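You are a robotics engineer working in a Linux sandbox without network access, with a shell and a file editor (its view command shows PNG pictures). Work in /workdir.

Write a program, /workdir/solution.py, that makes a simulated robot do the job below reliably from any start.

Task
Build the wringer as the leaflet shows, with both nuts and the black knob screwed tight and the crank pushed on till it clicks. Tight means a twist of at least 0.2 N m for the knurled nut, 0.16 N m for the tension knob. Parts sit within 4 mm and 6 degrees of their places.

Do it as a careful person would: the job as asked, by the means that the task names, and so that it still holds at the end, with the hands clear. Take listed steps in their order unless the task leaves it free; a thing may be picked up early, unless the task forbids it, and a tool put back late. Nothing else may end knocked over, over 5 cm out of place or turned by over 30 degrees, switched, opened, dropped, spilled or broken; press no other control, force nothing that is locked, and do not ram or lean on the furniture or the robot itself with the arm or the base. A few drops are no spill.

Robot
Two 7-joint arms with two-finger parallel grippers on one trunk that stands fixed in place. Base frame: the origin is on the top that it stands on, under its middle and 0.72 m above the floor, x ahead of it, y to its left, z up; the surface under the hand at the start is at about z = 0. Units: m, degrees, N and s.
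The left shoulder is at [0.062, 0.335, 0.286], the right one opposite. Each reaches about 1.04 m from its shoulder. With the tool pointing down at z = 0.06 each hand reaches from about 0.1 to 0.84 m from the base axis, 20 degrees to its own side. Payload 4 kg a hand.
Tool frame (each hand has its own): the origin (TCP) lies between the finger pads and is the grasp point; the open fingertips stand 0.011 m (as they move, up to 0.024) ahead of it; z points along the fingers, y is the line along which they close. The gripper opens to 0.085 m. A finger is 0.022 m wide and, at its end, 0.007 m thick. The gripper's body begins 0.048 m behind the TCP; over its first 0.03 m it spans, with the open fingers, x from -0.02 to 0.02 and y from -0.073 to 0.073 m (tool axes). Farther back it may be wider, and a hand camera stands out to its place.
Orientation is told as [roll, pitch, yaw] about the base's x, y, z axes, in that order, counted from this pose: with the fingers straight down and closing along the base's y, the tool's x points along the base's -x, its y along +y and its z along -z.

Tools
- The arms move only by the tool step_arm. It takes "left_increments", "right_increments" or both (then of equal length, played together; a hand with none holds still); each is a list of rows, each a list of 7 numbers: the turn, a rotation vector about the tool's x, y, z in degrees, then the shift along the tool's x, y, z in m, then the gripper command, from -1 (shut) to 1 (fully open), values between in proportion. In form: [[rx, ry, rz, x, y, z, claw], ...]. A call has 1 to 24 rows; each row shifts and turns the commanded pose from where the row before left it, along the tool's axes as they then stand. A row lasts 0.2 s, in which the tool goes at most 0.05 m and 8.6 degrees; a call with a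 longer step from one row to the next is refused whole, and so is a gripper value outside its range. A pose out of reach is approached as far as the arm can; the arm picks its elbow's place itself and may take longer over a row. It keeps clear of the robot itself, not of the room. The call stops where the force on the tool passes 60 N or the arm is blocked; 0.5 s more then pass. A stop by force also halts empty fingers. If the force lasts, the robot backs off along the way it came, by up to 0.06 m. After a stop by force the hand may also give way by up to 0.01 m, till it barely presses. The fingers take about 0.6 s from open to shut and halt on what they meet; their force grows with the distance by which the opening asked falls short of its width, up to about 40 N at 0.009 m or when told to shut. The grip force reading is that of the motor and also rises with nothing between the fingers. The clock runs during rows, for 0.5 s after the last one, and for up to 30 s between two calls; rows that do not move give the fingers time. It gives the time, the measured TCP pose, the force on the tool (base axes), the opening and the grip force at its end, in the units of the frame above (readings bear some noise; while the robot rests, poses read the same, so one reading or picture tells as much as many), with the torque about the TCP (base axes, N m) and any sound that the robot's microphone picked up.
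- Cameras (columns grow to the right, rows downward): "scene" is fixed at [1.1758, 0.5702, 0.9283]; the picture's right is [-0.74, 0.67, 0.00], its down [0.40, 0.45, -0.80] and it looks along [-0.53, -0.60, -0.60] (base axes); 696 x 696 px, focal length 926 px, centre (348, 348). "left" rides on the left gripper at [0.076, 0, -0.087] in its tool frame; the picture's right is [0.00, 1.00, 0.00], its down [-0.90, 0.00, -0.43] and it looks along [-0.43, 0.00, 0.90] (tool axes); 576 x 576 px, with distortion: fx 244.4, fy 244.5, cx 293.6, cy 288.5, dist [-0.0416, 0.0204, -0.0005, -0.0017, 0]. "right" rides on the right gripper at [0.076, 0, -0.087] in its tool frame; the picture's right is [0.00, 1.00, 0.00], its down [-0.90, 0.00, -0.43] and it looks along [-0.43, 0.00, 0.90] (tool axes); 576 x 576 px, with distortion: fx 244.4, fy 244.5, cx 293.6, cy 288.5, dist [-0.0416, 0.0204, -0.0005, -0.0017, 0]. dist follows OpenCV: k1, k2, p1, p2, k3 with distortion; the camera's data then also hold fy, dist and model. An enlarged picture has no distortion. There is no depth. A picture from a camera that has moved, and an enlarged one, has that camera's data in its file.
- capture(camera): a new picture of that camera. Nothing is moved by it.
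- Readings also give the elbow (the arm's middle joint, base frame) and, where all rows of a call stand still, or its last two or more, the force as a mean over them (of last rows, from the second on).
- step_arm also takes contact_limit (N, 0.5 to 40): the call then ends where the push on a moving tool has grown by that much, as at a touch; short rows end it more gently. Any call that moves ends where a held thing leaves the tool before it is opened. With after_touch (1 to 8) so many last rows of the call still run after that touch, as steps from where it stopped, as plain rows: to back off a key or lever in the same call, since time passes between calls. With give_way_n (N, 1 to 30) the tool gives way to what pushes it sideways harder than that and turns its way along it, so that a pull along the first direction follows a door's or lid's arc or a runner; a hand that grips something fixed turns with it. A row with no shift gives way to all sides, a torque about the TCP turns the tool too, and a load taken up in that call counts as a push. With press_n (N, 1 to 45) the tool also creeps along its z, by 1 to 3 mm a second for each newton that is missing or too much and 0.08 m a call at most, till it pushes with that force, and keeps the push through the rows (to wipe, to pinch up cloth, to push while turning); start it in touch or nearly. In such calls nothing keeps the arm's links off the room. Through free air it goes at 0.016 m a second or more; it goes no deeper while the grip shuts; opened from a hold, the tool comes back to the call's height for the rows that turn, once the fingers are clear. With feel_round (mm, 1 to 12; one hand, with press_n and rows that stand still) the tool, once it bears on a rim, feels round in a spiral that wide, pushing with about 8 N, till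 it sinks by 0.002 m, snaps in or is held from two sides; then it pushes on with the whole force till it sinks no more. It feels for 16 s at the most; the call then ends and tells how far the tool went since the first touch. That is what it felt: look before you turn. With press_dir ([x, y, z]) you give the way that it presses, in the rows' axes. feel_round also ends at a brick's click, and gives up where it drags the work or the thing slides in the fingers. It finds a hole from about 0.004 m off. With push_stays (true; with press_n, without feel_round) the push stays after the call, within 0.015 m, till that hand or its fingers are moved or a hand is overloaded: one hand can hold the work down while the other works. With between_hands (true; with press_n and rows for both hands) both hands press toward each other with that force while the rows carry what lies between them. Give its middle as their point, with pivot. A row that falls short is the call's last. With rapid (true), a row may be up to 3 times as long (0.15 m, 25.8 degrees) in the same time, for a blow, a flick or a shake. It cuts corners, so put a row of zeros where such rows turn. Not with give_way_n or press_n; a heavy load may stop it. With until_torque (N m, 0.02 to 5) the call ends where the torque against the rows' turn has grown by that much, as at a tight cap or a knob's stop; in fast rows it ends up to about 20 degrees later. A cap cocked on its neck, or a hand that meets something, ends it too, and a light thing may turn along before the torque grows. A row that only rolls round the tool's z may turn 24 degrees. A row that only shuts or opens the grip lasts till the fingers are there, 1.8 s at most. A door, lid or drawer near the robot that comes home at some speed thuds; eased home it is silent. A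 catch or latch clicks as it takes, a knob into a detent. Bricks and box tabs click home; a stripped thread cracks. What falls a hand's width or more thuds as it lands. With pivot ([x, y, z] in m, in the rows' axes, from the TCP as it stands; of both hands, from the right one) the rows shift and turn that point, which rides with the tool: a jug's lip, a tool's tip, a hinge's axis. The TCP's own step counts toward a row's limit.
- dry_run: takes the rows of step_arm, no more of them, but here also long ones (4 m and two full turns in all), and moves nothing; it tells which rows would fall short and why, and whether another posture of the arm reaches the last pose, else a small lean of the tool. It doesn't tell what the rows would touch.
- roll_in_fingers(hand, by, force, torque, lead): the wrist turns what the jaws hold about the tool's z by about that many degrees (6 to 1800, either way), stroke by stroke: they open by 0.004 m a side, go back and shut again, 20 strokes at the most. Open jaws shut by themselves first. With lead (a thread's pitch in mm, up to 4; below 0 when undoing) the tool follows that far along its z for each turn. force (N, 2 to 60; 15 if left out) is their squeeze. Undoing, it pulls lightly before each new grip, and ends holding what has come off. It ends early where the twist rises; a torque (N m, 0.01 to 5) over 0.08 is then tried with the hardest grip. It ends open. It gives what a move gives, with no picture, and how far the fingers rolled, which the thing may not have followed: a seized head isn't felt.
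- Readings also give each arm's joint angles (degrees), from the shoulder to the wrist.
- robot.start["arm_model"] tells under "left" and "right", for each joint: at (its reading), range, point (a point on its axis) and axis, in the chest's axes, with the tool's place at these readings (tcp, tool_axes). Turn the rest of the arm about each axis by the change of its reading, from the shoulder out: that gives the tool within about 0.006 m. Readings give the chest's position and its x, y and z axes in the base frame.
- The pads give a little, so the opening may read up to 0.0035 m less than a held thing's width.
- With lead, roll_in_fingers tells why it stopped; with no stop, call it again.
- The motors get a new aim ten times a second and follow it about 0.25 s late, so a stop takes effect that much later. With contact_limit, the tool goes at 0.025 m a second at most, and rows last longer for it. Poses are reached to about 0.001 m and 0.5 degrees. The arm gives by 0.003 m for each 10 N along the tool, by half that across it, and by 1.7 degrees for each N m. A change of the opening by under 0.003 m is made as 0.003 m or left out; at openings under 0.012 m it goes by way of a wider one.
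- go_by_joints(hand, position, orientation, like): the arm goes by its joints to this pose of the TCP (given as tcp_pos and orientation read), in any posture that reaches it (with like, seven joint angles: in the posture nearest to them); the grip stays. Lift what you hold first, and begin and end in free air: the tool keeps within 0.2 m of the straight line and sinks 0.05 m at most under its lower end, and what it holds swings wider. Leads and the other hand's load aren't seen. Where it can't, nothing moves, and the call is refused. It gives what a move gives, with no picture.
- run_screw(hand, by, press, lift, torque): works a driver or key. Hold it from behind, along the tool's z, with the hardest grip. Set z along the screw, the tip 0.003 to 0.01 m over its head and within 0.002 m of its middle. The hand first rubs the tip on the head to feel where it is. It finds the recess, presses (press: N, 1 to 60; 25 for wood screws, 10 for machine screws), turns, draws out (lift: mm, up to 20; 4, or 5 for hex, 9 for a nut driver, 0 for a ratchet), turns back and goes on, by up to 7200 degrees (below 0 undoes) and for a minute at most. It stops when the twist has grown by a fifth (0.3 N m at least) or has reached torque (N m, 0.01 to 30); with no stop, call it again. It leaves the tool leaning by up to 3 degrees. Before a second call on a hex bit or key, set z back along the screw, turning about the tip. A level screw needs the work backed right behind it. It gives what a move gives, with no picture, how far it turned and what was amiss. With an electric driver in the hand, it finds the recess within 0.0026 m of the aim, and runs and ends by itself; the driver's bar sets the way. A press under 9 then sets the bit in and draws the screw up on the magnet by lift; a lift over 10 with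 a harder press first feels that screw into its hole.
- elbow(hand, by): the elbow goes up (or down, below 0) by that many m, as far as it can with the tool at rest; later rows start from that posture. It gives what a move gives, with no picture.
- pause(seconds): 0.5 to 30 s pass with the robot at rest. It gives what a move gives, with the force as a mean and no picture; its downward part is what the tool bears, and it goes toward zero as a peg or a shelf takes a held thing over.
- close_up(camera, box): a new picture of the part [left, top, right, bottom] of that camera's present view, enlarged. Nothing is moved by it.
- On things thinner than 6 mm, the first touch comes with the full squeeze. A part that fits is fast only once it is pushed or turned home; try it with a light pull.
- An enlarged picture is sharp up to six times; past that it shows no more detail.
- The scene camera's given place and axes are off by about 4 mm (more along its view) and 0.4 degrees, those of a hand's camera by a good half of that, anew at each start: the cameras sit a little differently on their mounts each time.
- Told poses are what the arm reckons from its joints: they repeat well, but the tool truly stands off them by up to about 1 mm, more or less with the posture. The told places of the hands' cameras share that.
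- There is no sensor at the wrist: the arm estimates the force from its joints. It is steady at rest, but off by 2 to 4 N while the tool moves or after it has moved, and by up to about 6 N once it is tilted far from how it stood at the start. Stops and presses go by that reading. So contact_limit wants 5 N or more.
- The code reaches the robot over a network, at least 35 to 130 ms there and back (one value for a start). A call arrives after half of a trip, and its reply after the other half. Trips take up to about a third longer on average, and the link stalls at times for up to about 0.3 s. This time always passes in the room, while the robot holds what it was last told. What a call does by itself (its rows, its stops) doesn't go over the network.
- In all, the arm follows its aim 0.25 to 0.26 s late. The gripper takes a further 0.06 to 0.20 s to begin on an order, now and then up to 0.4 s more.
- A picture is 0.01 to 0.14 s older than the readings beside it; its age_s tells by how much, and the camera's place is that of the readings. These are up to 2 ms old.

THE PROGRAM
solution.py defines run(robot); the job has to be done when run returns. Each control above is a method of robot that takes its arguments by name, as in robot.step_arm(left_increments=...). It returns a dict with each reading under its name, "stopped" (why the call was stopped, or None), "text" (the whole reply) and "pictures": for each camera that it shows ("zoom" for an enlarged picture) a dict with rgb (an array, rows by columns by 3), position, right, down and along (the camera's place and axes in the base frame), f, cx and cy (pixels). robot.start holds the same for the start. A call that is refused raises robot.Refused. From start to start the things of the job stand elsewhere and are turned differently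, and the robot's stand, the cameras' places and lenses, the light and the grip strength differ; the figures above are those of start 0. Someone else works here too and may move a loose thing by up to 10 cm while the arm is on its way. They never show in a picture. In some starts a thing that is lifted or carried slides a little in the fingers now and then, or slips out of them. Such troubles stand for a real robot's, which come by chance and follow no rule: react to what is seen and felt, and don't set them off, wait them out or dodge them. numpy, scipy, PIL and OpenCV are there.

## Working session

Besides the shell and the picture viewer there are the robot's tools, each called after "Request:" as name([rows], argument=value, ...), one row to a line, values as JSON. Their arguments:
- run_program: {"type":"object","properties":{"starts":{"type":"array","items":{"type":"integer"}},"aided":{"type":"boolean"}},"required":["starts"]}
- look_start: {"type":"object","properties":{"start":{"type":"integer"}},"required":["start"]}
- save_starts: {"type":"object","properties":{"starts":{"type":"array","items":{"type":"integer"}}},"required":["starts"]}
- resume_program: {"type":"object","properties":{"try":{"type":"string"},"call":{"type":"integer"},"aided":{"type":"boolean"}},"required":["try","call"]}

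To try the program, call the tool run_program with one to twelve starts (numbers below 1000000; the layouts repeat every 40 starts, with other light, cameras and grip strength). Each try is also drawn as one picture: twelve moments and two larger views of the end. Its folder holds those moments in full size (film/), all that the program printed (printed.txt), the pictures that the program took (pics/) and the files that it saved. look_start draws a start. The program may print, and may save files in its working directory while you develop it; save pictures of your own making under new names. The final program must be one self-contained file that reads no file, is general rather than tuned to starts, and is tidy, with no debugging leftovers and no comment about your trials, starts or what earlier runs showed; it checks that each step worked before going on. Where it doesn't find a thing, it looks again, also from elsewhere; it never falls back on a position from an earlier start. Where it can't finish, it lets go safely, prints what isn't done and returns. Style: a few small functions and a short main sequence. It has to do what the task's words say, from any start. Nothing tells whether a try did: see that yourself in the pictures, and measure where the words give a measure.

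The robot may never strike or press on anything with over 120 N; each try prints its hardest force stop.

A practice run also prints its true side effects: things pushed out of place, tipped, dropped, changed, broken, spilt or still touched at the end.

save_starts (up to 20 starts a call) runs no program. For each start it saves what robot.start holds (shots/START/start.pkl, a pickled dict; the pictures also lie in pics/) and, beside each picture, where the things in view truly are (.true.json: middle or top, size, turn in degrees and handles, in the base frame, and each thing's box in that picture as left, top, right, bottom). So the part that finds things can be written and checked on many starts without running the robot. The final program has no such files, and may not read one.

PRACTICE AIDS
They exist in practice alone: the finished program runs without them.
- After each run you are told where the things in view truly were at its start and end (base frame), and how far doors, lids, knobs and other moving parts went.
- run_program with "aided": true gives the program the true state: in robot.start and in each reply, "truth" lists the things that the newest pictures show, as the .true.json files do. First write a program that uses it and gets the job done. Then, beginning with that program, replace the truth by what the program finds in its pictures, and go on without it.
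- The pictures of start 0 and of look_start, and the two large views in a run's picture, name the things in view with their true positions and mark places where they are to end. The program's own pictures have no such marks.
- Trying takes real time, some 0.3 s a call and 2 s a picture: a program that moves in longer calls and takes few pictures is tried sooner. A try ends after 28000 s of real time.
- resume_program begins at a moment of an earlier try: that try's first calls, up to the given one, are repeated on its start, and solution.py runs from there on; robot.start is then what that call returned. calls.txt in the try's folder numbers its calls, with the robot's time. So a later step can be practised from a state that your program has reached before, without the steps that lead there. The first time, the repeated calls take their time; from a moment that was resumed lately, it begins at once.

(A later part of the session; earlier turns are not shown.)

```bash
cd /workdir && wc -l src/*.py && cat src/00_head.py src/10_geometry.py src/20_parts.py src/25_kinds.py src/30_gripper.py src/35_leaflet.py
```

```text
   10 src/00_head.py
  150 src/10_geometry.py
   72 src/20_parts.py
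   67 src/25_kinds.py
   73 src/30_gripper.py
   70 src/35_leaflet.py
  145 src/40_views.py
  128 src/45_search.py
  172 src/50_arm.py
   91 src/55_bench.py
  157 src/60_plan.py
  367 src/70_job.py
 1502 total
import itertools
from contextlib import suppress
from dataclasses import dataclass, field, replace
from functools import lru_cache

import cv2
import numpy as np
from scipy.spatial import ConvexHull, cKDTree
from scipy.spatial.transform import Rotation

# ---------------------------------------------------------------- geometry (mm and degrees throughout)

X, Y, Z = np.eye(3)


def unit(v):
    v = np.asarray(v, float)
    return v / np.maximum(np.linalg.norm(v, axis=-1, keepdims=True), 1e-9)


def pose(position=(0, 0, 0), axes=np.eye(3)):
    result = np.eye(4)
    result[:3, :3], result[:3, 3] = axes, position
    return result


def shift(x=0.0, y=0.0, z=0.0):
    return pose((x, y, z))


def turn(axis, degrees):
    return pose(axes=Rotation.from_rotvec(unit(axis) * np.radians(degrees)).as_matrix())


def inverse(t):
    return pose(-t[:3, :3].T @ t[:3, 3], t[:3, :3].T)


def apply(t, points):
    return np.asarray(points, float) @ t[:3, :3].T + t[:3, 3]


def twist(step):
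    """The pose for a shift (first three numbers) and a rotation vector (last three)."""
    return pose(step[:3], Rotation.from_rotvec(step[3:], degrees=True).as_matrix())


def untwist(t):
    return np.r_[t[:3, 3], Rotation.from_matrix(t[:3, :3]).as_rotvec(degrees=True)]


def angle(a, b):
    return np.degrees(np.arccos(np.clip(unit(a) @ unit(b), -1, 1)))


def swing(a, b):
    """The shortest turn that takes direction a to direction b."""
    axis = np.cross(a, b)
    if np.linalg.norm(axis) < 1e-6:
        axis = np.cross(a, (0.3, 0.5, 0.8))
    return turn(axis, angle(a, b))


def heading(t):
    return turn(Z, np.degrees(np.arctan2(t[1, 0], t[0, 0])))


def level(t):
    return shift(*t[:2, 3]) @ heading(t)


def box(x, y, z, chamfer=0.0):
    """Corners of a box from its three spans; the chamfer runs round its top."""
    x, y, z = sorted(x), sorted(y), sorted(z)
    corners = [(a, b, c) for a in x for b in y for c in (z[0], z[1] - chamfer)]
    if chamfer:
        corners += [(a, b, z[1]) for a in (x[0] + chamfer, x[1] - chamfer) for b in (y[0] + chamfer, y[1] - chamfer)]
    return np.array(corners, float)


def rod(profile, at=np.eye(4), sides=24):
    """Corners of a turned piece from (height, radius) pairs along the z of `at`."""
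    a = np.arange(sides) * 2 * np.pi / sides
    return apply(at, np.vstack([np.c_[r * np.cos(a), r * np.sin(a), np.full(sides, z)] for z, r in profile]))


def hull_edges(corners):
    """The face planes of a convex piece, and its edges as (start, end, normal, normal)."""
    hull = ConvexHull(corners)
    planes = hull.equations
    same = np.abs(planes[:, None] - planes[None]).max(2) < 1e-4
    face = same.argmax(1)
    edges = [(*corners[np.delete(hull.simplices[i], k)], planes[i, :3], planes[j, :3])
             for i in range(len(planes)) for k, j in enumerate(hull.neighbors[i]) if face[i] < face[j]]
    return planes[np.unique(face)], edges


class Shape:
    """A body made of convex pieces, with sample points along its edges and round the mouths of its holes."""

    def __init__(self, pieces, holes=(), bevel=0.0, spacing=2.0, smooth=False):
        self.pieces, self.bevel = pieces, bevel
        hulls = [hull_edges(p) for p in pieces]
        self.planes = np.vstack([planes for planes, _ in hulls])
        self.first = np.cumsum([0] + [len(planes) for planes, _ in hulls[:-1]])
        self.corners = np.vstack(pieces)
        self.middle = (self.corners.min(0) + self.corners.max(0)) / 2
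        self.radius = np.linalg.norm(self.corners - self.middle, axis=1).max()
        samples = []
        for a, b, n1, n2 in (edge for _, edges in hulls for edge in edges):
            count = max(1, round(np.linalg.norm(b - a) / spacing))
            samples += [(a + (b - a) * (i + 0.5) / count, unit(b - a), n1, n2) for i in range(count)]
        samples = np.array(samples)
        beside = [self.distance(samples[:, 0] + 0.3 * samples[:, i] - 0.1 * samples[:, 5 - i]) < 0 for i in (2, 3)]
        covered = self.distance(samples[:, 0] + 0.3 * unit(samples[:, 2] + samples[:, 3])) < 0
        samples = samples[~(beside[0] | beside[1]) & ~covered]
        self.skin = samples[:, 0]
        crease = (samples[:, 2] * samples[:, 3]).sum(1) < (-1 if smooth else 0.85)
        for at, radius in holes:
            ring = apply(at, [(radius * np.cos(a), radius * np.sin(a), 0) for a in np.arange(24) * np.pi / 12])
            samples = np.vstack([samples, [(p, unit(np.cross(at[:3, 2], p - at[:3, 3])), at[:3, 2], at[:3, 2]) for p in ring]])
        self.samples = samples
        self.crease = np.r_[crease, np.ones(len(samples) - len(crease), bool)]

    def distance(self, points):
        """Roughly how far each point lies outside the body; below zero inside."""
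        heights = points @ self.planes[:, :3].T + self.planes[:, 3]
        return np.maximum.reduceat(heights, self.first, axis=1).min(1)

    def hides(self, points, eye, margin=-0.3):
        """Which points have the body, grown by the margin, between them and the eye."""
        rays = eye - points
        along = np.clip(((self.middle - points) * rays).sum(1) / (rays * rays).sum(1), 0, 1)
        near = np.linalg.norm(points + along[:, None] * rays - self.middle, axis=1) < self.radius + 3
        hidden = np.zeros(len(points), bool)
        if near.any():
            height = points[near] @ self.planes[:, :3].T + self.planes[:, 3] - margin
            climb = rays[near] @ self.planes[:, :3].T
            crossing = -height / np.where(np.abs(climb) < 1e-9, 1e-9, climb)
            enter = np.maximum.reduceat(np.where(climb < 0, crossing, 0), self.first, axis=1)
            leave = np.minimum.reduceat(np.where(climb >= 0, crossing, 1), self.first, axis=1)
            hidden[near] = (np.maximum(enter, 0) < leave).any(1)
        return hidden

    def edges_from(self, eye, most):
        """Points, directions and outline flags of the edges that the body shows to the eye, up to so many."""
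        point, tangent, n1, n2 = self.samples.transpose(1, 0, 2)
        view = unit(eye - point)
        facing1, facing2 = (view * n1).sum(1), (view * n2).sum(1)
        outline = facing1 * facing2 < 0
        shown = np.flatnonzero(outline | (self.crease & (facing1 > 0.1) & (facing2 > 0.1)))
        shown = shown[::1 + len(shown) // most]
        shown = shown[~self.hides(point[shown], eye)]
        point, tangent, n1, n2, view, outline = (a[shown] for a in (point, tangent, n1, n2, view, outline))
        sideways = unit(np.cross(tangent, view))
        flip = np.where((sideways * (n1 + n2)).sum(1) < 0, -1, 1)[:, None]
        outward = np.where(outline[:, None], sideways * flip, unit(n1 + n2))
        core = point - self.bevel * (n1 + n2) / (1 + (n1 * n2).sum(1, keepdims=True))
        return core + self.bevel * outward, tangent * flip, outline

# ---------------------------------------------------------------- the kit (each shape stands as it does in the wringer)

SIDES = (1, -1)
ALONG_Y = turn(X, -90)


def frame_shape():
    pieces = [box((-60, 85.5), (-148.5, 148.5), (11, 23.5), 1.2)]
    for s in SIDES:
        y = (s * 119, s * 131)
        pieces += [box((-31, 31), y, (23.5, 78)), box((15, 31), y, (78, 199), 2), box((-31, -15), y, (78, 199), 2),
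                   box((31, 78), y, (88.5, 100.5)), box((57, 69), y, (23.5, 88.5)),
                   rod([(199, 3), (224, 3), (225, 2)], shift(-s * 23, s * 125), 12),
                   rod([(100.5, 3.9), (114, 3.9), (115, 2.9)], shift(62, s * 125), 12),
                   box((-12, 12), (s * 101, s * 106), (23.5, 28), 1)]
        pieces += [box((t * 31, t * 35.5), (s * 58, s * 82), (23.5, 28), 1) for t in SIDES]
    return Shape(pieces, bevel=0.4, spacing=3)


def pan_shape():
    walls = [box((s * 27.3, s * 29), (-100, 100), (2, 24)) for s in SIDES]
    walls += [box((-27.3, 27.3), (s * 98.3, s * 100), (2, 24)) for s in SIDES]
    return Shape([box((-29, 29), (-100, 100), (0, 2))] + walls, spacing=4)


def lips(height):
    return [box((s * 14.6, s * 21), (t * 6.6, t * 11), (0, height)) for s in SIDES for t in SIDES]


def roller_shape(*extra):
    return Shape([rod([(-97.3, 20), (-96.3, 21), (96.3, 21), (97.3, 20)], ALONG_Y),
                  rod([(-112.8, 7), (-110.8, 9), (110.8, 9), (112.8, 7)], ALONG_Y, 16),
                  rod([(-141, 6), (141, 6)], ALONG_Y, 16), *extra], spacing=4)


def plate_shape(half_width, half_length, height, holes, bevel):
    mouths = [(shift(x, y, height), radius) for x, y, radius in holes]
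    return Shape([box((-half_width, half_width), (-half_length, half_length), (0, height))], mouths, bevel, spacing=4)


def knob_shape():
    lobes = np.array([(s * x * k, t * y * k, z) for s in SIDES for t in SIDES for x, y in ((1.2, 19.2), (3.3, 18.2), (7.8, 13.5))
                      for z, k in ((31, 0.93), (32.5, 1), (43, 1), (46, 0.84))])
    return Shape([apply(turn(Z, a), lobes) for a in (0, 60, 120)]
                 + [rod([(24, 7.7), (31, 7.7)]), rod([(0, 2.8), (0.7, 3.5), (24, 3.5)], sides=16)], spacing=1.5, smooth=True)


def crank_shape():
    outline = ((6.2, 10), (9, 8.8), (10.2, 6), (10.2, -63.5), (9, -66.3), (6.2, -67.5))
    arm = np.array([(s * x, y, z) for s in SIDES for y in (19.2, 25.8) for x, z in outline])
    return Shape([rod([(0, 10.5), (19.2, 10.5)], ALONG_Y), arm,
                  rod([(25.8, 10.6), (78.5, 10.6), (81.5, 8.6)], shift(z=-58.4) @ ALONG_Y)], [(turn(X, 90), 5.15)])


FRAME = frame_shape()
BOARD = Shape([box((-74, 245), (-429, 431), (0, 9))], bevel=0.4, spacing=6)
STAND = Shape([rod([(9, 11.2), (35, 11.2)], shift(153, 325))], [(shift(153, 325, 35), 5)])
CRADLE = Shape([box((s * 11 - 39.7, s * 17 - 39.7), (257, 323), (9, 40.5)) for s in SIDES], bevel=0.4)
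PAN = pan_shape()
FORK = Shape([box((-14.6, 14.6), (-11, 11), (0, 8.5))] + lips(60)
             + [box((s * 6.5, s * 14.6), (-11, 11), (8.5, 60), 1.9) for s in SIDES], bevel=0.4)
DRIVE = roller_shape(rod([(141, 4.8), (158.3, 4.8), (159, 4.1)], ALONG_Y, 16))
ROLLER = roller_shape()
BLOCK = Shape([box((-14.6, 14.6), (-11, 11), (0, 21.8)), rod([(21.8, 4), (43.8, 4), (45, 2.8)], sides=16)] + lips(21.8),
              bevel=0.3, spacing=1.5)
BUFFER = Shape([rod([(0, 11), (16, 11)])], [(shift(z=16), 4.5), (turn(X, 180), 4.5)], spacing=1.5)
BAR = plate_shape(13, 136, 8, [(0, s * 125, 4.55) for s in SIDES], 0.3)
BRIDGE = plate_shape(30, 140, 14, [(-s * 23, s * 125, 3.3) for s in SIDES] + [(0, 0, 4.2)], 1)
NUT = Shape([rod([(5, 13.5), (15, 13.5)]), rod([(0, 7.7), (5, 7.7)])], [(shift(z=15), 3.3), (turn(X, 180), 3.3)], spacing=1.5)
KNOB = knob_shape()
FEED = plate_shape(23, 136, 8, [(0, s * 125, 4.3) for s in SIDES], 0.3)
CRANK = crank_shape()

# Colours are spans of log(red / green), log(blue / green) and log brightness, all against the kit board's.
BLUE = ((-1.5, -0.2), (0.18, 1.2), (-1.6, 1))
RED = ((0.33, 2), (-0.6, 0.05), (-1.3, 0.6))
YELLOW = ((-0.12, 0.45), (-2.5, -0.42), (-2.2, 0.5))
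WOOD = ((0.02, 0.2), (-0.33, -0.08), (-0.5, 0.4))
WHITE = ((-0.25, 0.06), (-0.07, 0.3), (0.08, 1))
GREY = ((-0.22, 0.03), (0.045, 0.4), (-0.8, 1))
BLACK = ((-0.25, 0.18), (-0.17, 0.4), (-5, -0.7))


def resting(up, step, period=360):
    """The ways to lie with one direction of a part upward."""
    return [[turn(Z, yaw) @ swing(up, Z) for yaw in np.arange(0, period, step)]]


def tumbled(*tilts):
    """The ways for a round part to lie with its axis so far from upright."""
    return [[turn(Z, yaw) @ turn(Y, tilt) for yaw in np.arange(0, 360, 18 / max(np.sin(np.radians(tilt)), 0.05))] for tilt in tilts]


def turns(axis, count):
    return [turn(axis, 360 * i / count) for i in range(count)]


def either_way_up(twins, height):
    return twins + [shift(z=height) @ turn(Y, 180) @ twin for twin in twins]


@dataclass(eq=False)
class Kind:
    """How a part looks and lies; its twins are the poses in which it is the same, its ups the ways to set it down."""

    name: str
    shape: Shape
    colour: tuple
    girth: float
    zone: tuple
    rests: list
    twins: list
    ups: tuple = (Z,)


@dataclass(eq=False)
class Part:
    kind: Kind
    at: np.ndarray
    width: float = 0.0


MIDDLE, LEFT_END, RIGHT_END = (90, 0, 0), (100, 340, 0), (85, -330, 0)
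KINDS = {kind.name: kind for kind in (
    Kind("frame", FRAME, BLUE, 120, MIDDLE, resting(Z, 4), turns(Z, 1)),
    Kind("pressure roller", ROLLER, RED, 42, MIDDLE, resting(Z, 3, 180), [a @ b for a in turns(Z, 2) for b in turns(Y, 36)]),
    Kind("drive roller", DRIVE, WHITE, 42, MIDDLE, resting(Z, 3), turns(Y, 36)),
    Kind("bridge", BRIDGE, BLUE, 60, RIGHT_END, resting(Z, 3, 180), turns(Z, 2)),
    Kind("bar", BAR, GREY, 26, RIGHT_END, resting(Z, 2.5, 180), either_way_up(turns(Z, 2), 8)),
    Kind("feed board", FEED, WOOD, 46, RIGHT_END, resting(Z, 2.5, 180), either_way_up(turns(Z, 2), 8)),
    Kind("drip pan", PAN, GREY, 58, LEFT_END, resting(Z, 4, 180), turns(Z, 2)),
    Kind("crank", CRANK, BLUE, 20, LEFT_END, resting(Z, 10) + resting(X, 10) + resting(-X, 10), turns(Z, 1), (X, -X)),
    Kind("fork", FORK, YELLOW, 30, LEFT_END, resting(Z, 12, 180) + resting(Y, 12) + resting(X, 12), turns(Z, 2), (Z, Y)),
    Kind("knob", KNOB, BLACK, 30, LEFT_END, resting(Z, 12, 60) + resting(-Z, 12, 60) + tumbled(67, 90, 110), turns(Z, 6), (X,)),
    Kind("block", BLOCK, GREY, 26, LEFT_END, resting(Z, 12, 180) + resting(Y, 12) + resting(X, 12) + resting((0, 0.75, -0.66), 12),
         turns(Z, 2), (Z, Y)),
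    Kind("buffer", BUFFER, BLACK, 20, LEFT_END, tumbled(0, 25, 50, 90), either_way_up(turns(Z, 36), 16)),
    Kind("nut", NUT, YELLOW, 24, LEFT_END, tumbled(0, 22, 45, 68, 90, 140, 180), turns(Z, 36), (Z, X)),
)}

# ---------------------------------------------------------------- the robot's own build

DOWN = pose(axes=np.diag([-1.0, 1.0, -1.0]))
SHOULDER = np.array([60, 330, 285.8])
UPPER_ARM, FOREARM, WRIST_TO_TCP = 420.8, 314.4, 309.5
FULLY_OPEN = 85


def fingertip(opening):
    """How far the fingertips stand ahead of the TCP."""
    return np.sqrt(57.5 ** 2 - (opening / 2 - 5.7) ** 2) - 33


class PadEdges:
    """The edges of the finger pads that the hand's own camera always sees."""

    middle = np.zeros(3)

    def __init__(self, opening):
        lines = np.array([((11, 1.5, -36), (11, 1.5, -6)), ((11, 6.6, -36), (11, 6.6, -6)), ((11, 2.3, -37.4), (11, 6, -37.4)),
                          ((10.3, 1, -2.4), (10.3, 6, -2.4)), ((-11, 0, -34), (-11, 0, -7)), ((-5, 0, 0), (5, 0, 0))])
        lines = np.vstack([(lines + (0, opening / 2, fingertip(opening))) * (1, s, 1) for s in SIDES])
        self.points = np.vstack([np.linspace(a, b, 12) for a, b in lines])
        self.tangents = np.repeat(unit(lines[:, 1] - lines[:, 0]), 12, axis=0)

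    def edges_from(self, *_):
        return self.points, self.tangents, np.ones(len(self.points), bool)


@lru_cache(None)
def fingers(opening):
    """Pads, links and palm in the tool's frame."""
    y, tip, knee = opening / 2, fingertip(opening), -60.5 - 0.325 * opening
    links = ((8, [(y + 7, tip - 2), (y + 15, tip - 10), (y + 17, tip - 38), (y + 3, tip - 38)]),
             (13.5, [(y + 16, tip - 30), (y + 32, tip - 47), (68, knee), (62, knee - 7), (28, -90), (y + 3, tip - 38)]),
             (19.5, [(y + 2, tip - 42), (y + 12, tip - 42), (20, -82), (6, -74)]))
    pad = ((11, tip - 37.5), (11, tip - 3), (8, tip))
    pads = [np.array([(t * x, s * a, z) for t in SIDES for x, z in pad for a in (y, y + 7)]) for s in SIDES]
    pieces = [np.array([(t * x, s * a, b) for t in SIDES for a, b in outline]) for x, outline in links for s in SIDES]
    return Shape(pads + pieces + [box((-20, 20), (-25, 25), (-97, -50))], spacing=4)


WRIST = Shape([rod([(-78, 30), (-97, 38), (-142, 38)], sides=12), rod([(-142, 47), (-340, 47)], sides=12),
               box((-57, -30), (-22, 22), (-117, -78)), box((35, 100), (-14, 14), (-118, -76)),
               box((35, 82), (-47, 47), (-162, -138))], spacing=10)


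def wrapped(degrees):
    return (degrees + 180) % 360 - 180


def wrist_from_shoulder(tool, side):
    return tool[:3, 3] - WRIST_TO_TCP * tool[:3, 2] - SHOULDER * (1, side, 1)


def posture(tool, side):
    """Joint angles for a pose with the elbow up and the wrist bent down, or None where the arm has no reach to spare."""
    wrist = wrist_from_shoulder(tool, side)
    span = np.linalg.norm(wrist)
    if not 252 < span < 722:
        return None
    bend = np.degrees(np.arccos((span ** 2 - UPPER_ARM ** 2 - FOREARM ** 2) / (2 * UPPER_ARM * FOREARM)))
    lean = angle(wrist, Z) - np.degrees(np.arccos((span ** 2 + UPPER_ARM ** 2 - FOREARM ** 2) / (2 * UPPER_ARM * span)))
    bearing = np.degrees(np.arctan2(wrist[1], wrist[0]))
    rest = (turn(Z, bearing) @ turn(Y, lean + bend))[:3, :3].T @ tool[:3, :3] * (-1, -1, 1)
    swivel = np.degrees(np.arctan2(rest[1, 2], rest[0, 2]))
    rest = turn(Z, -swivel)[:3, :3] @ rest
    nod, roll = np.degrees(np.arctan2((rest[0, 2], rest[1, 0]), (rest[2, 2], rest[1, 1])))
    roll = wrapped(roll + swivel) - swivel
    if not 18 < nod < 110 or abs(swivel) > 115 or max(abs(roll), abs(roll + swivel)) > 160:
        return None
    return np.array([-side * bearing, lean, 0, bend, side * swivel, nod, side * roll])

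# ---------------------------------------------------------------- the leaflet's steps, and the grips that serve them

ALL_ROUND = [*range(-180, 180, 15), -5, 5]
NEAR_UPRIGHT = range(-30, 31, 10)


@dataclass(eq=False)
class Grip:
    at: np.ndarray
    width: float
    cost: float


def pinches(centre, across, width, depth, tilts, cost=0.0, lead=0.0):
    """Grips across a direction with the fingertips so deep past a centre; lead moves them toward the camera's side."""
    return [Grip(pose(centre, np.c_[np.cross(s * across, -Z), s * across, -Z]) @ shift(lead) @ turn(Y, s * tilt)
                 @ shift(z=depth - fingertip(width)), width, cost) for tilt in tilts for s in SIDES]


def slanted(grips, degrees, corner):
    """Grips rolled about one long edge of a plate, so that they pinch it from corner to corner."""
    return [Grip(shift(*corner) @ turn(Y, degrees) @ shift(*-np.array(corner)) @ grip.at, grip.width, grip.cost) for grip in grips]


@dataclass(eq=False)
class Step:
    """A part's seats in the frame, how long its way in is, the poses (leeway) in which it may be let go there,
    the tip of a fitted part that it goes onto, the pitch of its thread, and how far off its seat it may be seen."""

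    kind: Kind
    seats: list
    entry: float
    grips: list
    leeway: list = field(default_factory=lambda: [np.eye(4)])
    lean: float = 32
    way: np.ndarray = field(default_factory=lambda: -Z)
    onto: tuple = None
    pitch: float = 0.0
    slack: float = 3.8


def pair(x, z):
    return [shift(x, -125, z), shift(-x, 125, z)]


ROLLER_GRIPS = pinches((0, 0, 0), X, 42, 10, NEAR_UPRIGHT)
ROLLED = [turn(Y, tilt) for tilt in (0, -8, 8, 15)]
LEAFLET = [
    Step(KINDS["drip pan"], [shift(z=25)], 5, pinches((0, 0, 14), X, 58, 7, NEAR_UPRIGHT)
         + [grip for lead in (-25, 25) for grip in pinches((0, 0, 14), X, 58, 5, NEAR_UPRIGHT, 1.5, lead)],
         [np.eye(4), shift(z=3.5) @ turn(Y, 7), shift(z=6.5) @ turn(Y, 13)]),
    Step(KINDS["fork"], pair(0, 79), 120, pinches((0, 0, 55), Y, 22, 3.5, ALL_ROUND) + pinches((0, 0, 45), X, 42, 5, ALL_ROUND, 1), lean=20),
    Step(KINDS["drive roller"], [shift(z=94)], 111, ROLLER_GRIPS, ROLLED),
    Step(KINDS["pressure roller"], [shift(z=136)], 69, ROLLER_GRIPS, ROLLED),
    Step(KINDS["block"], pair(0, 141.3), 58, pinches((0, 0, 16), Y, 22, 5, ALL_ROUND) + pinches((0, 0, 11), X, 42, 4, ALL_ROUND, 1), lean=20),
    Step(KINDS["buffer"], pair(0, 163), 36, pinches((0, 0, 8), Y, 22, 4, NEAR_UPRIGHT) + pinches((0, 0, 8), Y, 22, 2, ALL_ROUND, 1),
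         lean=20, onto=("block", (0, 0, 45))),
    Step(KINDS["bar"], [shift(z=179)], 20, pinches((0, 0, 4), X, 26, 6, NEAR_UPRIGHT, 0, 20) + pinches((0, 0, 4), X, 26, 2.5, NEAR_UPRIGHT, 1, 20)),
    Step(KINDS["bridge"], [shift(z=199)], 26, pinches((0, 0, 7), X, 60, 7, NEAR_UPRIGHT, 0, 20) + pinches((0, 0, 7), X, 60, 3, NEAR_UPRIGHT, 1, 20)),
    Step(KINDS["nut"], pair(23, 219), 6, pinches((0, 0, 10), Y, 27, 4, NEAR_UPRIGHT) + pinches((0, 0, 10), Y, 27, 2.5, ALL_ROUND, 0.7),
         turns(Z, 24), lean=50, pitch=1),
    Step(KINDS["knob"], [shift(z=196.5)], 17, pinches((0, 0, 38), X, 35, 5, ALL_ROUND) + pinches((0, 0, 38), Y, 38, 5, ALL_ROUND, 1)
         + [grip for across in (X, Y) for grip in pinches((0, 0, 11), across, 7, 5, (-105, -90, -75, 75, 90, 105), 4)],
         turns(Z, 24), lean=50, pitch=1.25),
    Step(KINDS["feed board"], [shift(62, 0, 101)], 9, slanted(pinches((0.35, 0, 8), X, 46.7, 5, (-15, 0, 15), 0, 18), 10, (-23, 0, 8)),
         [shift(z=6) @ turn(Y, 16)]),
    Step(KINDS["crank"], [shift(0, 142, 94)], 17, pinches((0, 13, 0), X, 21, 10, range(-45, -14, 5)),
         lean=50, way=-Y, onto=("drive roller", (0, 159, 0)), slack=15),
]
```

```bash
cd /workdir && cat src/40_views.py src/45_search.py
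```

```text
# ---------------------------------------------------------------- pictures, and shapes fitted to their edges

TILE = 576
SWELL = 0.2  # how far blur may push a whole outline in or out
BOARD_SPOTS = np.array([(x, y, 9) for x in range(-65, 240, 12) for y in range(-420, 425, 12) if abs(y) > 155], float)


def camera_pose(picture):
    axes = Rotation.from_matrix(np.c_[picture["right"], picture["down"], picture["along"]]).as_matrix()
    return pose(1000 * np.array(picture["position"]), axes)


class View:
    """Enlarged pictures from one spot, joined into one, with the camera and the hand that took them."""

    def __init__(self, tiles, mount, correction, opening):
        self.camera, self.tool = camera_pose(tiles[-1]) @ correction, camera_pose(tiles[-1]) @ inverse(mount)
        self.eye, self.f, self.blockers = self.camera[:3, 3], tiles[-1]["f"], [(fingers(opening), self.tool)]
        centres = np.array([(t["cx"] - 0.5, t["cy"] - 0.5) for t in tiles])
        scales = np.array([self.f / t["f"] for t in tiles])
        self.centre = centres[0] * scales[0]
        self.size = np.rint(self.centre - centres[-1] + TILE).astype(int)
        self.projection = np.c_[self.f * np.eye(3, 2), (*self.centre, 1)] @ inverse(self.camera)[:3]
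        ramp = np.minimum(np.arange(1, TILE + 1), np.arange(TILE, 0, -1)).astype(np.float32)
        fade, total = np.outer(ramp, ramp)[..., None], 1e-3
        for tile, centre, scale in zip(tiles, centres, scales):
            placing = np.c_[scale * np.eye(2), self.centre - scale * centre]
            total = total + cv2.warpAffine(np.dstack([tile["rgb"] * fade / 255, fade]), placing, self.size.tolist())
        self.rgb = total[..., :3] / total[..., 3:]
        self.lab = cv2.GaussianBlur(cv2.cvtColor(self.rgb, cv2.COLOR_RGB2Lab) * np.float32((1, 1.5, 1.5)), (0, 0), 0.8)

    def project(self, points):
        if not points.size:
            return points[..., :2]
        return cv2.perspectiveTransform(points.reshape(1, -1, 3), self.projection).reshape(*points.shape[:-1], 2)

    def sample(self, image, points):
        return cv2.remap(image, self.project(np.float32(points)), None, cv2.INTER_NEAREST)

    def scale(self, points):
        """Pixels to the millimetre at these points."""
        return self.f / np.maximum((points - self.eye) @ self.camera[:3, 2], 1)

    def shows(self, points, others=()):
        pixels = self.project(points)
        shown = ((pixels > 4) & (pixels < self.size - 5)).all(1) & (self.scale(points) < self.f / 10)
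        for shape, at in [*self.blockers, *others]:
            shown[shown] = ~shape.hides(apply(inverse(at), points[shown]), apply(inverse(at), self.eye), 0.2)
        return shown

    def edges(self, shape, at, others=(), most=900):
        """A shape's visible edge points, their outward normals in the picture, and which are outline."""
        points, tangents, outline = shape.edges_from(apply(inverse(at), self.eye), most)
        points, tangents = apply(at, points), tangents @ at[:3, :3].T
        along = self.project(points + tangents) - self.project(points)
        shown = self.shows(points, others) & (np.linalg.norm(along, axis=1) > 0.25 * self.scale(points))
        return points[shown], unit(along[shown, ::-1] * (-1, 1)), outline[shown]

    def nearest_edges(self, points, normals, reach):
        """How far along each normal the likeliest edge lies (mm), and how clear it is (0 to 1)."""
        scale = self.scale(points)[:, None]
        reach = np.maximum(reach * scale, 2)
        steps = np.arange(-int(reach.max()) - 2, int(reach.max()) + 3)
        line = self.project(points)[:, None] + steps[:, None] * normals[:, None]
        beside = normals[:, None, ::-1] * (2, -2)
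        profile = sum(cv2.remap(self.lab, np.float32(line + k * beside), None, cv2.INTER_LINEAR, borderMode=cv2.BORDER_REPLICATE)
                      for k in (-1, 0, 1)) / 3
        slope = np.linalg.norm(profile[:, 2:] - profile[:, :-2], axis=2) / 2
        before, here, after = slope[:, :-2], slope[:, 1:-1], slope[:, 2:]
        offset = steps[2:-2] + 0.5 * (before - after) / np.minimum(before - 2 * here + after, -1e-6)
        clarity = np.clip((here - 0.7) / 3, 0, 1) * ((here > before) & (here >= after) & (np.abs(offset) < reach))
        best = (np.arange(len(points)), (clarity * np.minimum(here, 8) ** 0.3 * np.exp(-1.5 * (offset / reach) ** 2)).argmax(1))
        return np.where(clarity[best] > 0, offset[best] / scale[:, 0], 0), clarity[best]

    def tint(self, colour, board, explained):
        """Where the picture has a colour, leaving out things that are known to have it."""
        logs = np.log(cv2.GaussianBlur(self.rgb, (0, 0), 1.2) + 0.02)
        white = np.log((0.8, 0.75, 0.67))
        if board is not None:
            spots = apply(board, BOARD_SPOTS)
            spots = spots[self.shows(spots)]
            white = np.median(self.sample(logs, spots[None])[0], axis=0) if len(spots) > 30 else white
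        tones = cv2.transform(logs - np.float32(white), np.array([(1, -1, 0), (0, -1, 1), (1 / 3, 1 / 3, 1 / 3)]))
        mask = cv2.inRange(tones, *np.transpose(colour))
        for shape, at in explained:
            for piece in shape.pieces:
                outline = cv2.convexHull(np.int32(np.clip(self.project(apply(at, piece)), -9999, 9999)))
                cv2.polylines(cv2.fillConvexPoly(mask, outline, 0), [outline], True, 0, 5)
        return np.float32(mask) / 255

    def pulls(self, points, normals):
        """How far each edge moves along its normal for a shift of its point."""
        slant = ((self.project(points) - self.centre) * normals).sum(1) / self.f
        return np.c_[normals, -slant] @ self.camera[:3, :3].T


def refine(shape, start, views, spread, reach, others=(), axes=np.eye(3)):
    """Move a shape till its edges lie on those in the views; spread tells how far it may shift along and turn about the axes."""
    pivot = pose(apply(start, shape.middle), axes)
    stiffness = np.diag(1 / np.square([*spread, SWELL]))
    step, at = np.zeros(6), start
    for window in np.geomspace(reach, min(reach, 0.7), 2 + int(2.5 * np.log2(1 + reach))):
        rows, offsets, weights = [], [], []
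        for view in views:
            points, normals, outline = view.edges(shape, at, others)
            if len(points):
                offset, clarity = view.nearest_edges(points, normals, window)
                pull = view.pulls(points, normals) @ axes
                rows.append(np.c_[pull, np.radians(np.cross(apply(inverse(pivot), points) - step[:3], pull)), outline])
                offsets.append(offset)
                weights.append(clarity * min(1, 60 / len(points)) / (0.15 + 0.4 / view.scale(points)) ** 2)
        if not rows:
            break
        rows, offsets, weights, change = np.vstack(rows), np.hstack(offsets), np.hstack(weights), np.zeros(7)
        for tolerance in (window, window / 2, window / 3):
            weighted = rows.T * weights / (1 + ((offsets - rows @ change) / tolerance) ** 2) ** 2
            change = np.linalg.solve(weighted @ rows + stiffness, weighted @ offsets - stiffness @ np.r_[step, 0])
        step = step + change[:6]
        at = pivot @ twist(step) @ inverse(pivot) @ start
    return at


def support(shape, at, views, others=()):
    """The share of a shape's visible edges that the views show where they should be, and how much edge that is."""
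    found, total = 0.0, 1.0
    for view in views:
        points, normals, outline = view.edges(shape, at, others)
        if len(points):
            offset, clarity = view.nearest_edges(points, normals, 1.2)
            sector = np.int32(np.arctan2(*normals.T) * 4 / np.pi + 4.5) % 8
            weight = np.where(outline, 1, 0.5) / np.sqrt(np.bincount(sector)[sector] + 3)
            found += weight @ (np.sqrt(clarity) * np.exp(-0.5 * (offset / (0.3 + 0.6 / view.scale(points))) ** 2))
            total += weight.sum()
    return found / total, total


def camera_correction(view, opening):
    """How a hand's camera truly sits, told by where it sees the pads; None if it doesn't see them well."""
    pads, view.blockers = PadEdges(opening), []
    for offset in sorted(itertools.product((-3.5, 0, 3.5), (-3.5, 0, 3.5), (-7, -3.5, 0, 3.5, 7)), key=np.linalg.norm):
        seen = refine(pads, view.tool @ shift(*offset), [view], (9, 9, 9, 0.1, 0.1, 0.1), 2.5, axes=view.tool[:3, :3])
        if support(pads, seen, [view])[0] > 0.75:
            return inverse(view.camera) @ view.tool @ inverse(seen) @ view.camera
    return None

# ---------------------------------------------------------------- finding parts

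LOOSELY = (7, 7, 7, 14, 14, 14)


def laid(kind, rest, floor):
    """Where a part's anchor lies from its origin, and how high the origin is, when it rests on a floor."""
    return apply(rest, kind.shape.pieces[0].mean(0)), floor - apply(rest, kind.shape.corners)[:, 2].min()


def colour_patches(kind, views, tints, middle, reach):
    """Groups of spots over the bench, the clearest first, where a part's colour stands out."""
    step = np.clip(kind.shape.radius / 22, 2.2, 6)
    line = np.arange(-reach, reach, step)
    anchor, height = laid(kind, kind.rests[0][0], 9)
    grid = np.stack(np.meshgrid(middle[0] + line, middle[1] + line, anchor[2] + height), -1)[:, :, 0]
    share = np.mean([view.sample(tint, grid) for view, tint in zip(views, tints)], axis=0)
    near, far = (cv2.GaussianBlur(share, (0, 0), kind.girth / step * k) for k in (0.2, 0.9))
    count, labels = cv2.connectedComponents(np.uint8(near - far > 0.1))
    patches = [p for p in (labels == i for i in range(1, count)) if p.sum() * step ** 2 > 0.2 * kind.girth * kind.shape.radius]
    patches.sort(key=lambda p: -(near - far)[p].max())
    return [grid[p][::1 + p.sum() // 500] for p in patches[:6]]


def outline_scores(kind, view, layers, at, moves):
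    """How well a part's edges part its colour from the surroundings, for each of the shifts from a pose."""
    points, normals, outline = view.edges(kind.shape, at, most=100)
    if len(points) < 8:
        return np.zeros(len(moves))
    across = np.clip(kind.shape.radius / 35, 1.4, 4) * normals @ view.camera[:3, :2].T
    shifts = np.tile(np.float32(moves), len(points))
    inner, outer = (view.sample(layers, (shifts + np.float32(points + s * across).ravel()).reshape(len(moves), -1, 3)) for s in (-1, 1))
    contrast = np.minimum(cv2.transform(cv2.absdiff(inner, outer), np.array([(1, 1, 1, 0)]) / 15), 1)
    return (contrast * (0.5 + inner[..., 3]) - 0.4 * outline * outer[..., 3]).mean(1) - 0.4


def rough_poses(kind, views, tints, spots, floors):
    """The likeliest poses over these spots, a few for each way that the part may rest."""
    sight = unit(np.mean([view.eye for view in views], axis=0) - spots.mean(0))
    poses, layers = [], [np.dstack([view.lab, tint]) for view, tint in zip(views, tints)]
    for group in kind.rests:
        ranked = []
        for rest, floor in itertools.product(group, floors):
            anchor, height = laid(kind, rest, floor)
            places = spots + sight * (anchor[2] + height - spots[0, 2]) / sight[2] - anchor
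            at = pose(places.mean(0)) @ rest
            score = sum(outline_scores(kind, *seen, at, places - at[:3, 3]) for seen in zip(views, layers))
            ranked.append((score.max(), pose(places[score.argmax()]) @ rest))
        poses += sorted(ranked, key=lambda r: -r[0])[:max(2, 6 // len(kind.rests))]
    best = max(score for score, _ in poses)
    return [at for score, at in poses if score > max(0.45 * best, 0.05)]


@dataclass
class Fit:
    at: np.ndarray
    share: float
    amount: float

    @property
    def merit(self):
        return (self.share - 0.35) * np.sqrt(self.amount)


def fit(shape, start, views, others, spread=LOOSELY, axes=np.eye(3)):
    at = refine(shape, start, views, spread, min(np.clip(shape.radius / 18, 3, 7), 1.5 * max(spread[:3])), others, axes)
    return Fit(at, *support(shape, at, views, others))


def best(fits):
    return max(fits, key=lambda f: f.merit, default=None)


def shaken(shape, found, views, others, spread=LOOSELY, axes=None):
    """A doubtful fit tried anew from poses round it, for as long as that helps."""
    while found.share < 0.7:
        pivot = pose(apply(found.at, shape.middle), found.at[:3, :3] if axes is None else axes)
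        squares = np.square(apply(inverse(pivot) @ found.at, shape.corners)).max(0)
        strides = np.minimum(spread, np.r_[9, 9, 9, 1200 / np.sqrt(squares.sum() - squares)])
        starts = [pivot @ twist(s * step) @ inverse(pivot) @ found.at for step in np.diag(strides) for s in SIDES if step.sum() > 1.6]
        other = best(fit(shape, start, views, others, spread, pivot[:3, :3]) for start in starts)
        if other.merit < found.merit + 0.1:
            break
        found = other
    return found


def settled(kind, found, views, others):
    """The fit with the part lying square on one of its sides, if the views bear that out as well."""
    at = max((found.at @ twin for twin in kind.twins), key=lambda at: np.abs(at[2, :3]).max())
    upward = np.abs(at[2, :3]).argmax()
    pivot = pose(apply(at, kind.shape.middle))
    square = pivot @ swing(at[:3, upward] * np.sign(at[2, upward]), Z) @ inverse(pivot) @ at
    square = fit(kind.shape, square, views, others, (7, 7, 7, 0.02, 0.02, 14))
    return square if square.share > found.share - 0.03 and square.merit > 0.85 * found.merit else found


def coloured_share(shape, at, views, tints, others):
    """How much of the inside of a shape's outline has the right colour."""
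    samples = []
    for view, tint in zip(views, tints):
        points, normals, outline = view.edges(shape, at, others, 200)
        if outline.any():
            inside = points - np.clip(shape.radius / 25, 1.5, 4) * normals @ view.camera[:3, :2].T
            samples += [view.sample(tint, inside[None, outline]).mean()]
    return np.mean(samples or [0])


def find(kind, views, middle, reach, board, others, explained, floors=(0, 9)):
    """The best fit for a part of this kind within reach of a spot, or None."""
    tints, fits = [view.tint(kind.colour, board, explained) for view in views], []

    def plausible(found):
        bottom = apply(found.at, kind.shape.corners)[:, 2].min()
        return -8 < bottom < 45 and coloured_share(kind.shape, found.at, views, tints, others) > 0.15

    floors = (11,) if kind.shape.radius > 90 else floors
    for spots in colour_patches(kind, views, tints, middle, reach):
        fits += filter(plausible, [fit(kind.shape, at, views, others) for at in rough_poses(kind, views, tints, spots, floors)])
        if fits and best(fits).share > 0.7:
            break
    if not fits:
        return None
    found = shaken(kind.shape, best(fits), views, others)
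    reversals = [found.at @ pose(offset) @ turn(Z, 180) for offset in (0 * X, kind.shape.middle * (2, 2, 0))]
    found = settled(kind, best([found] + [fit(kind.shape, at, views, others) for at in reversals]), views, others)
    return found if plausible(found) else None
```

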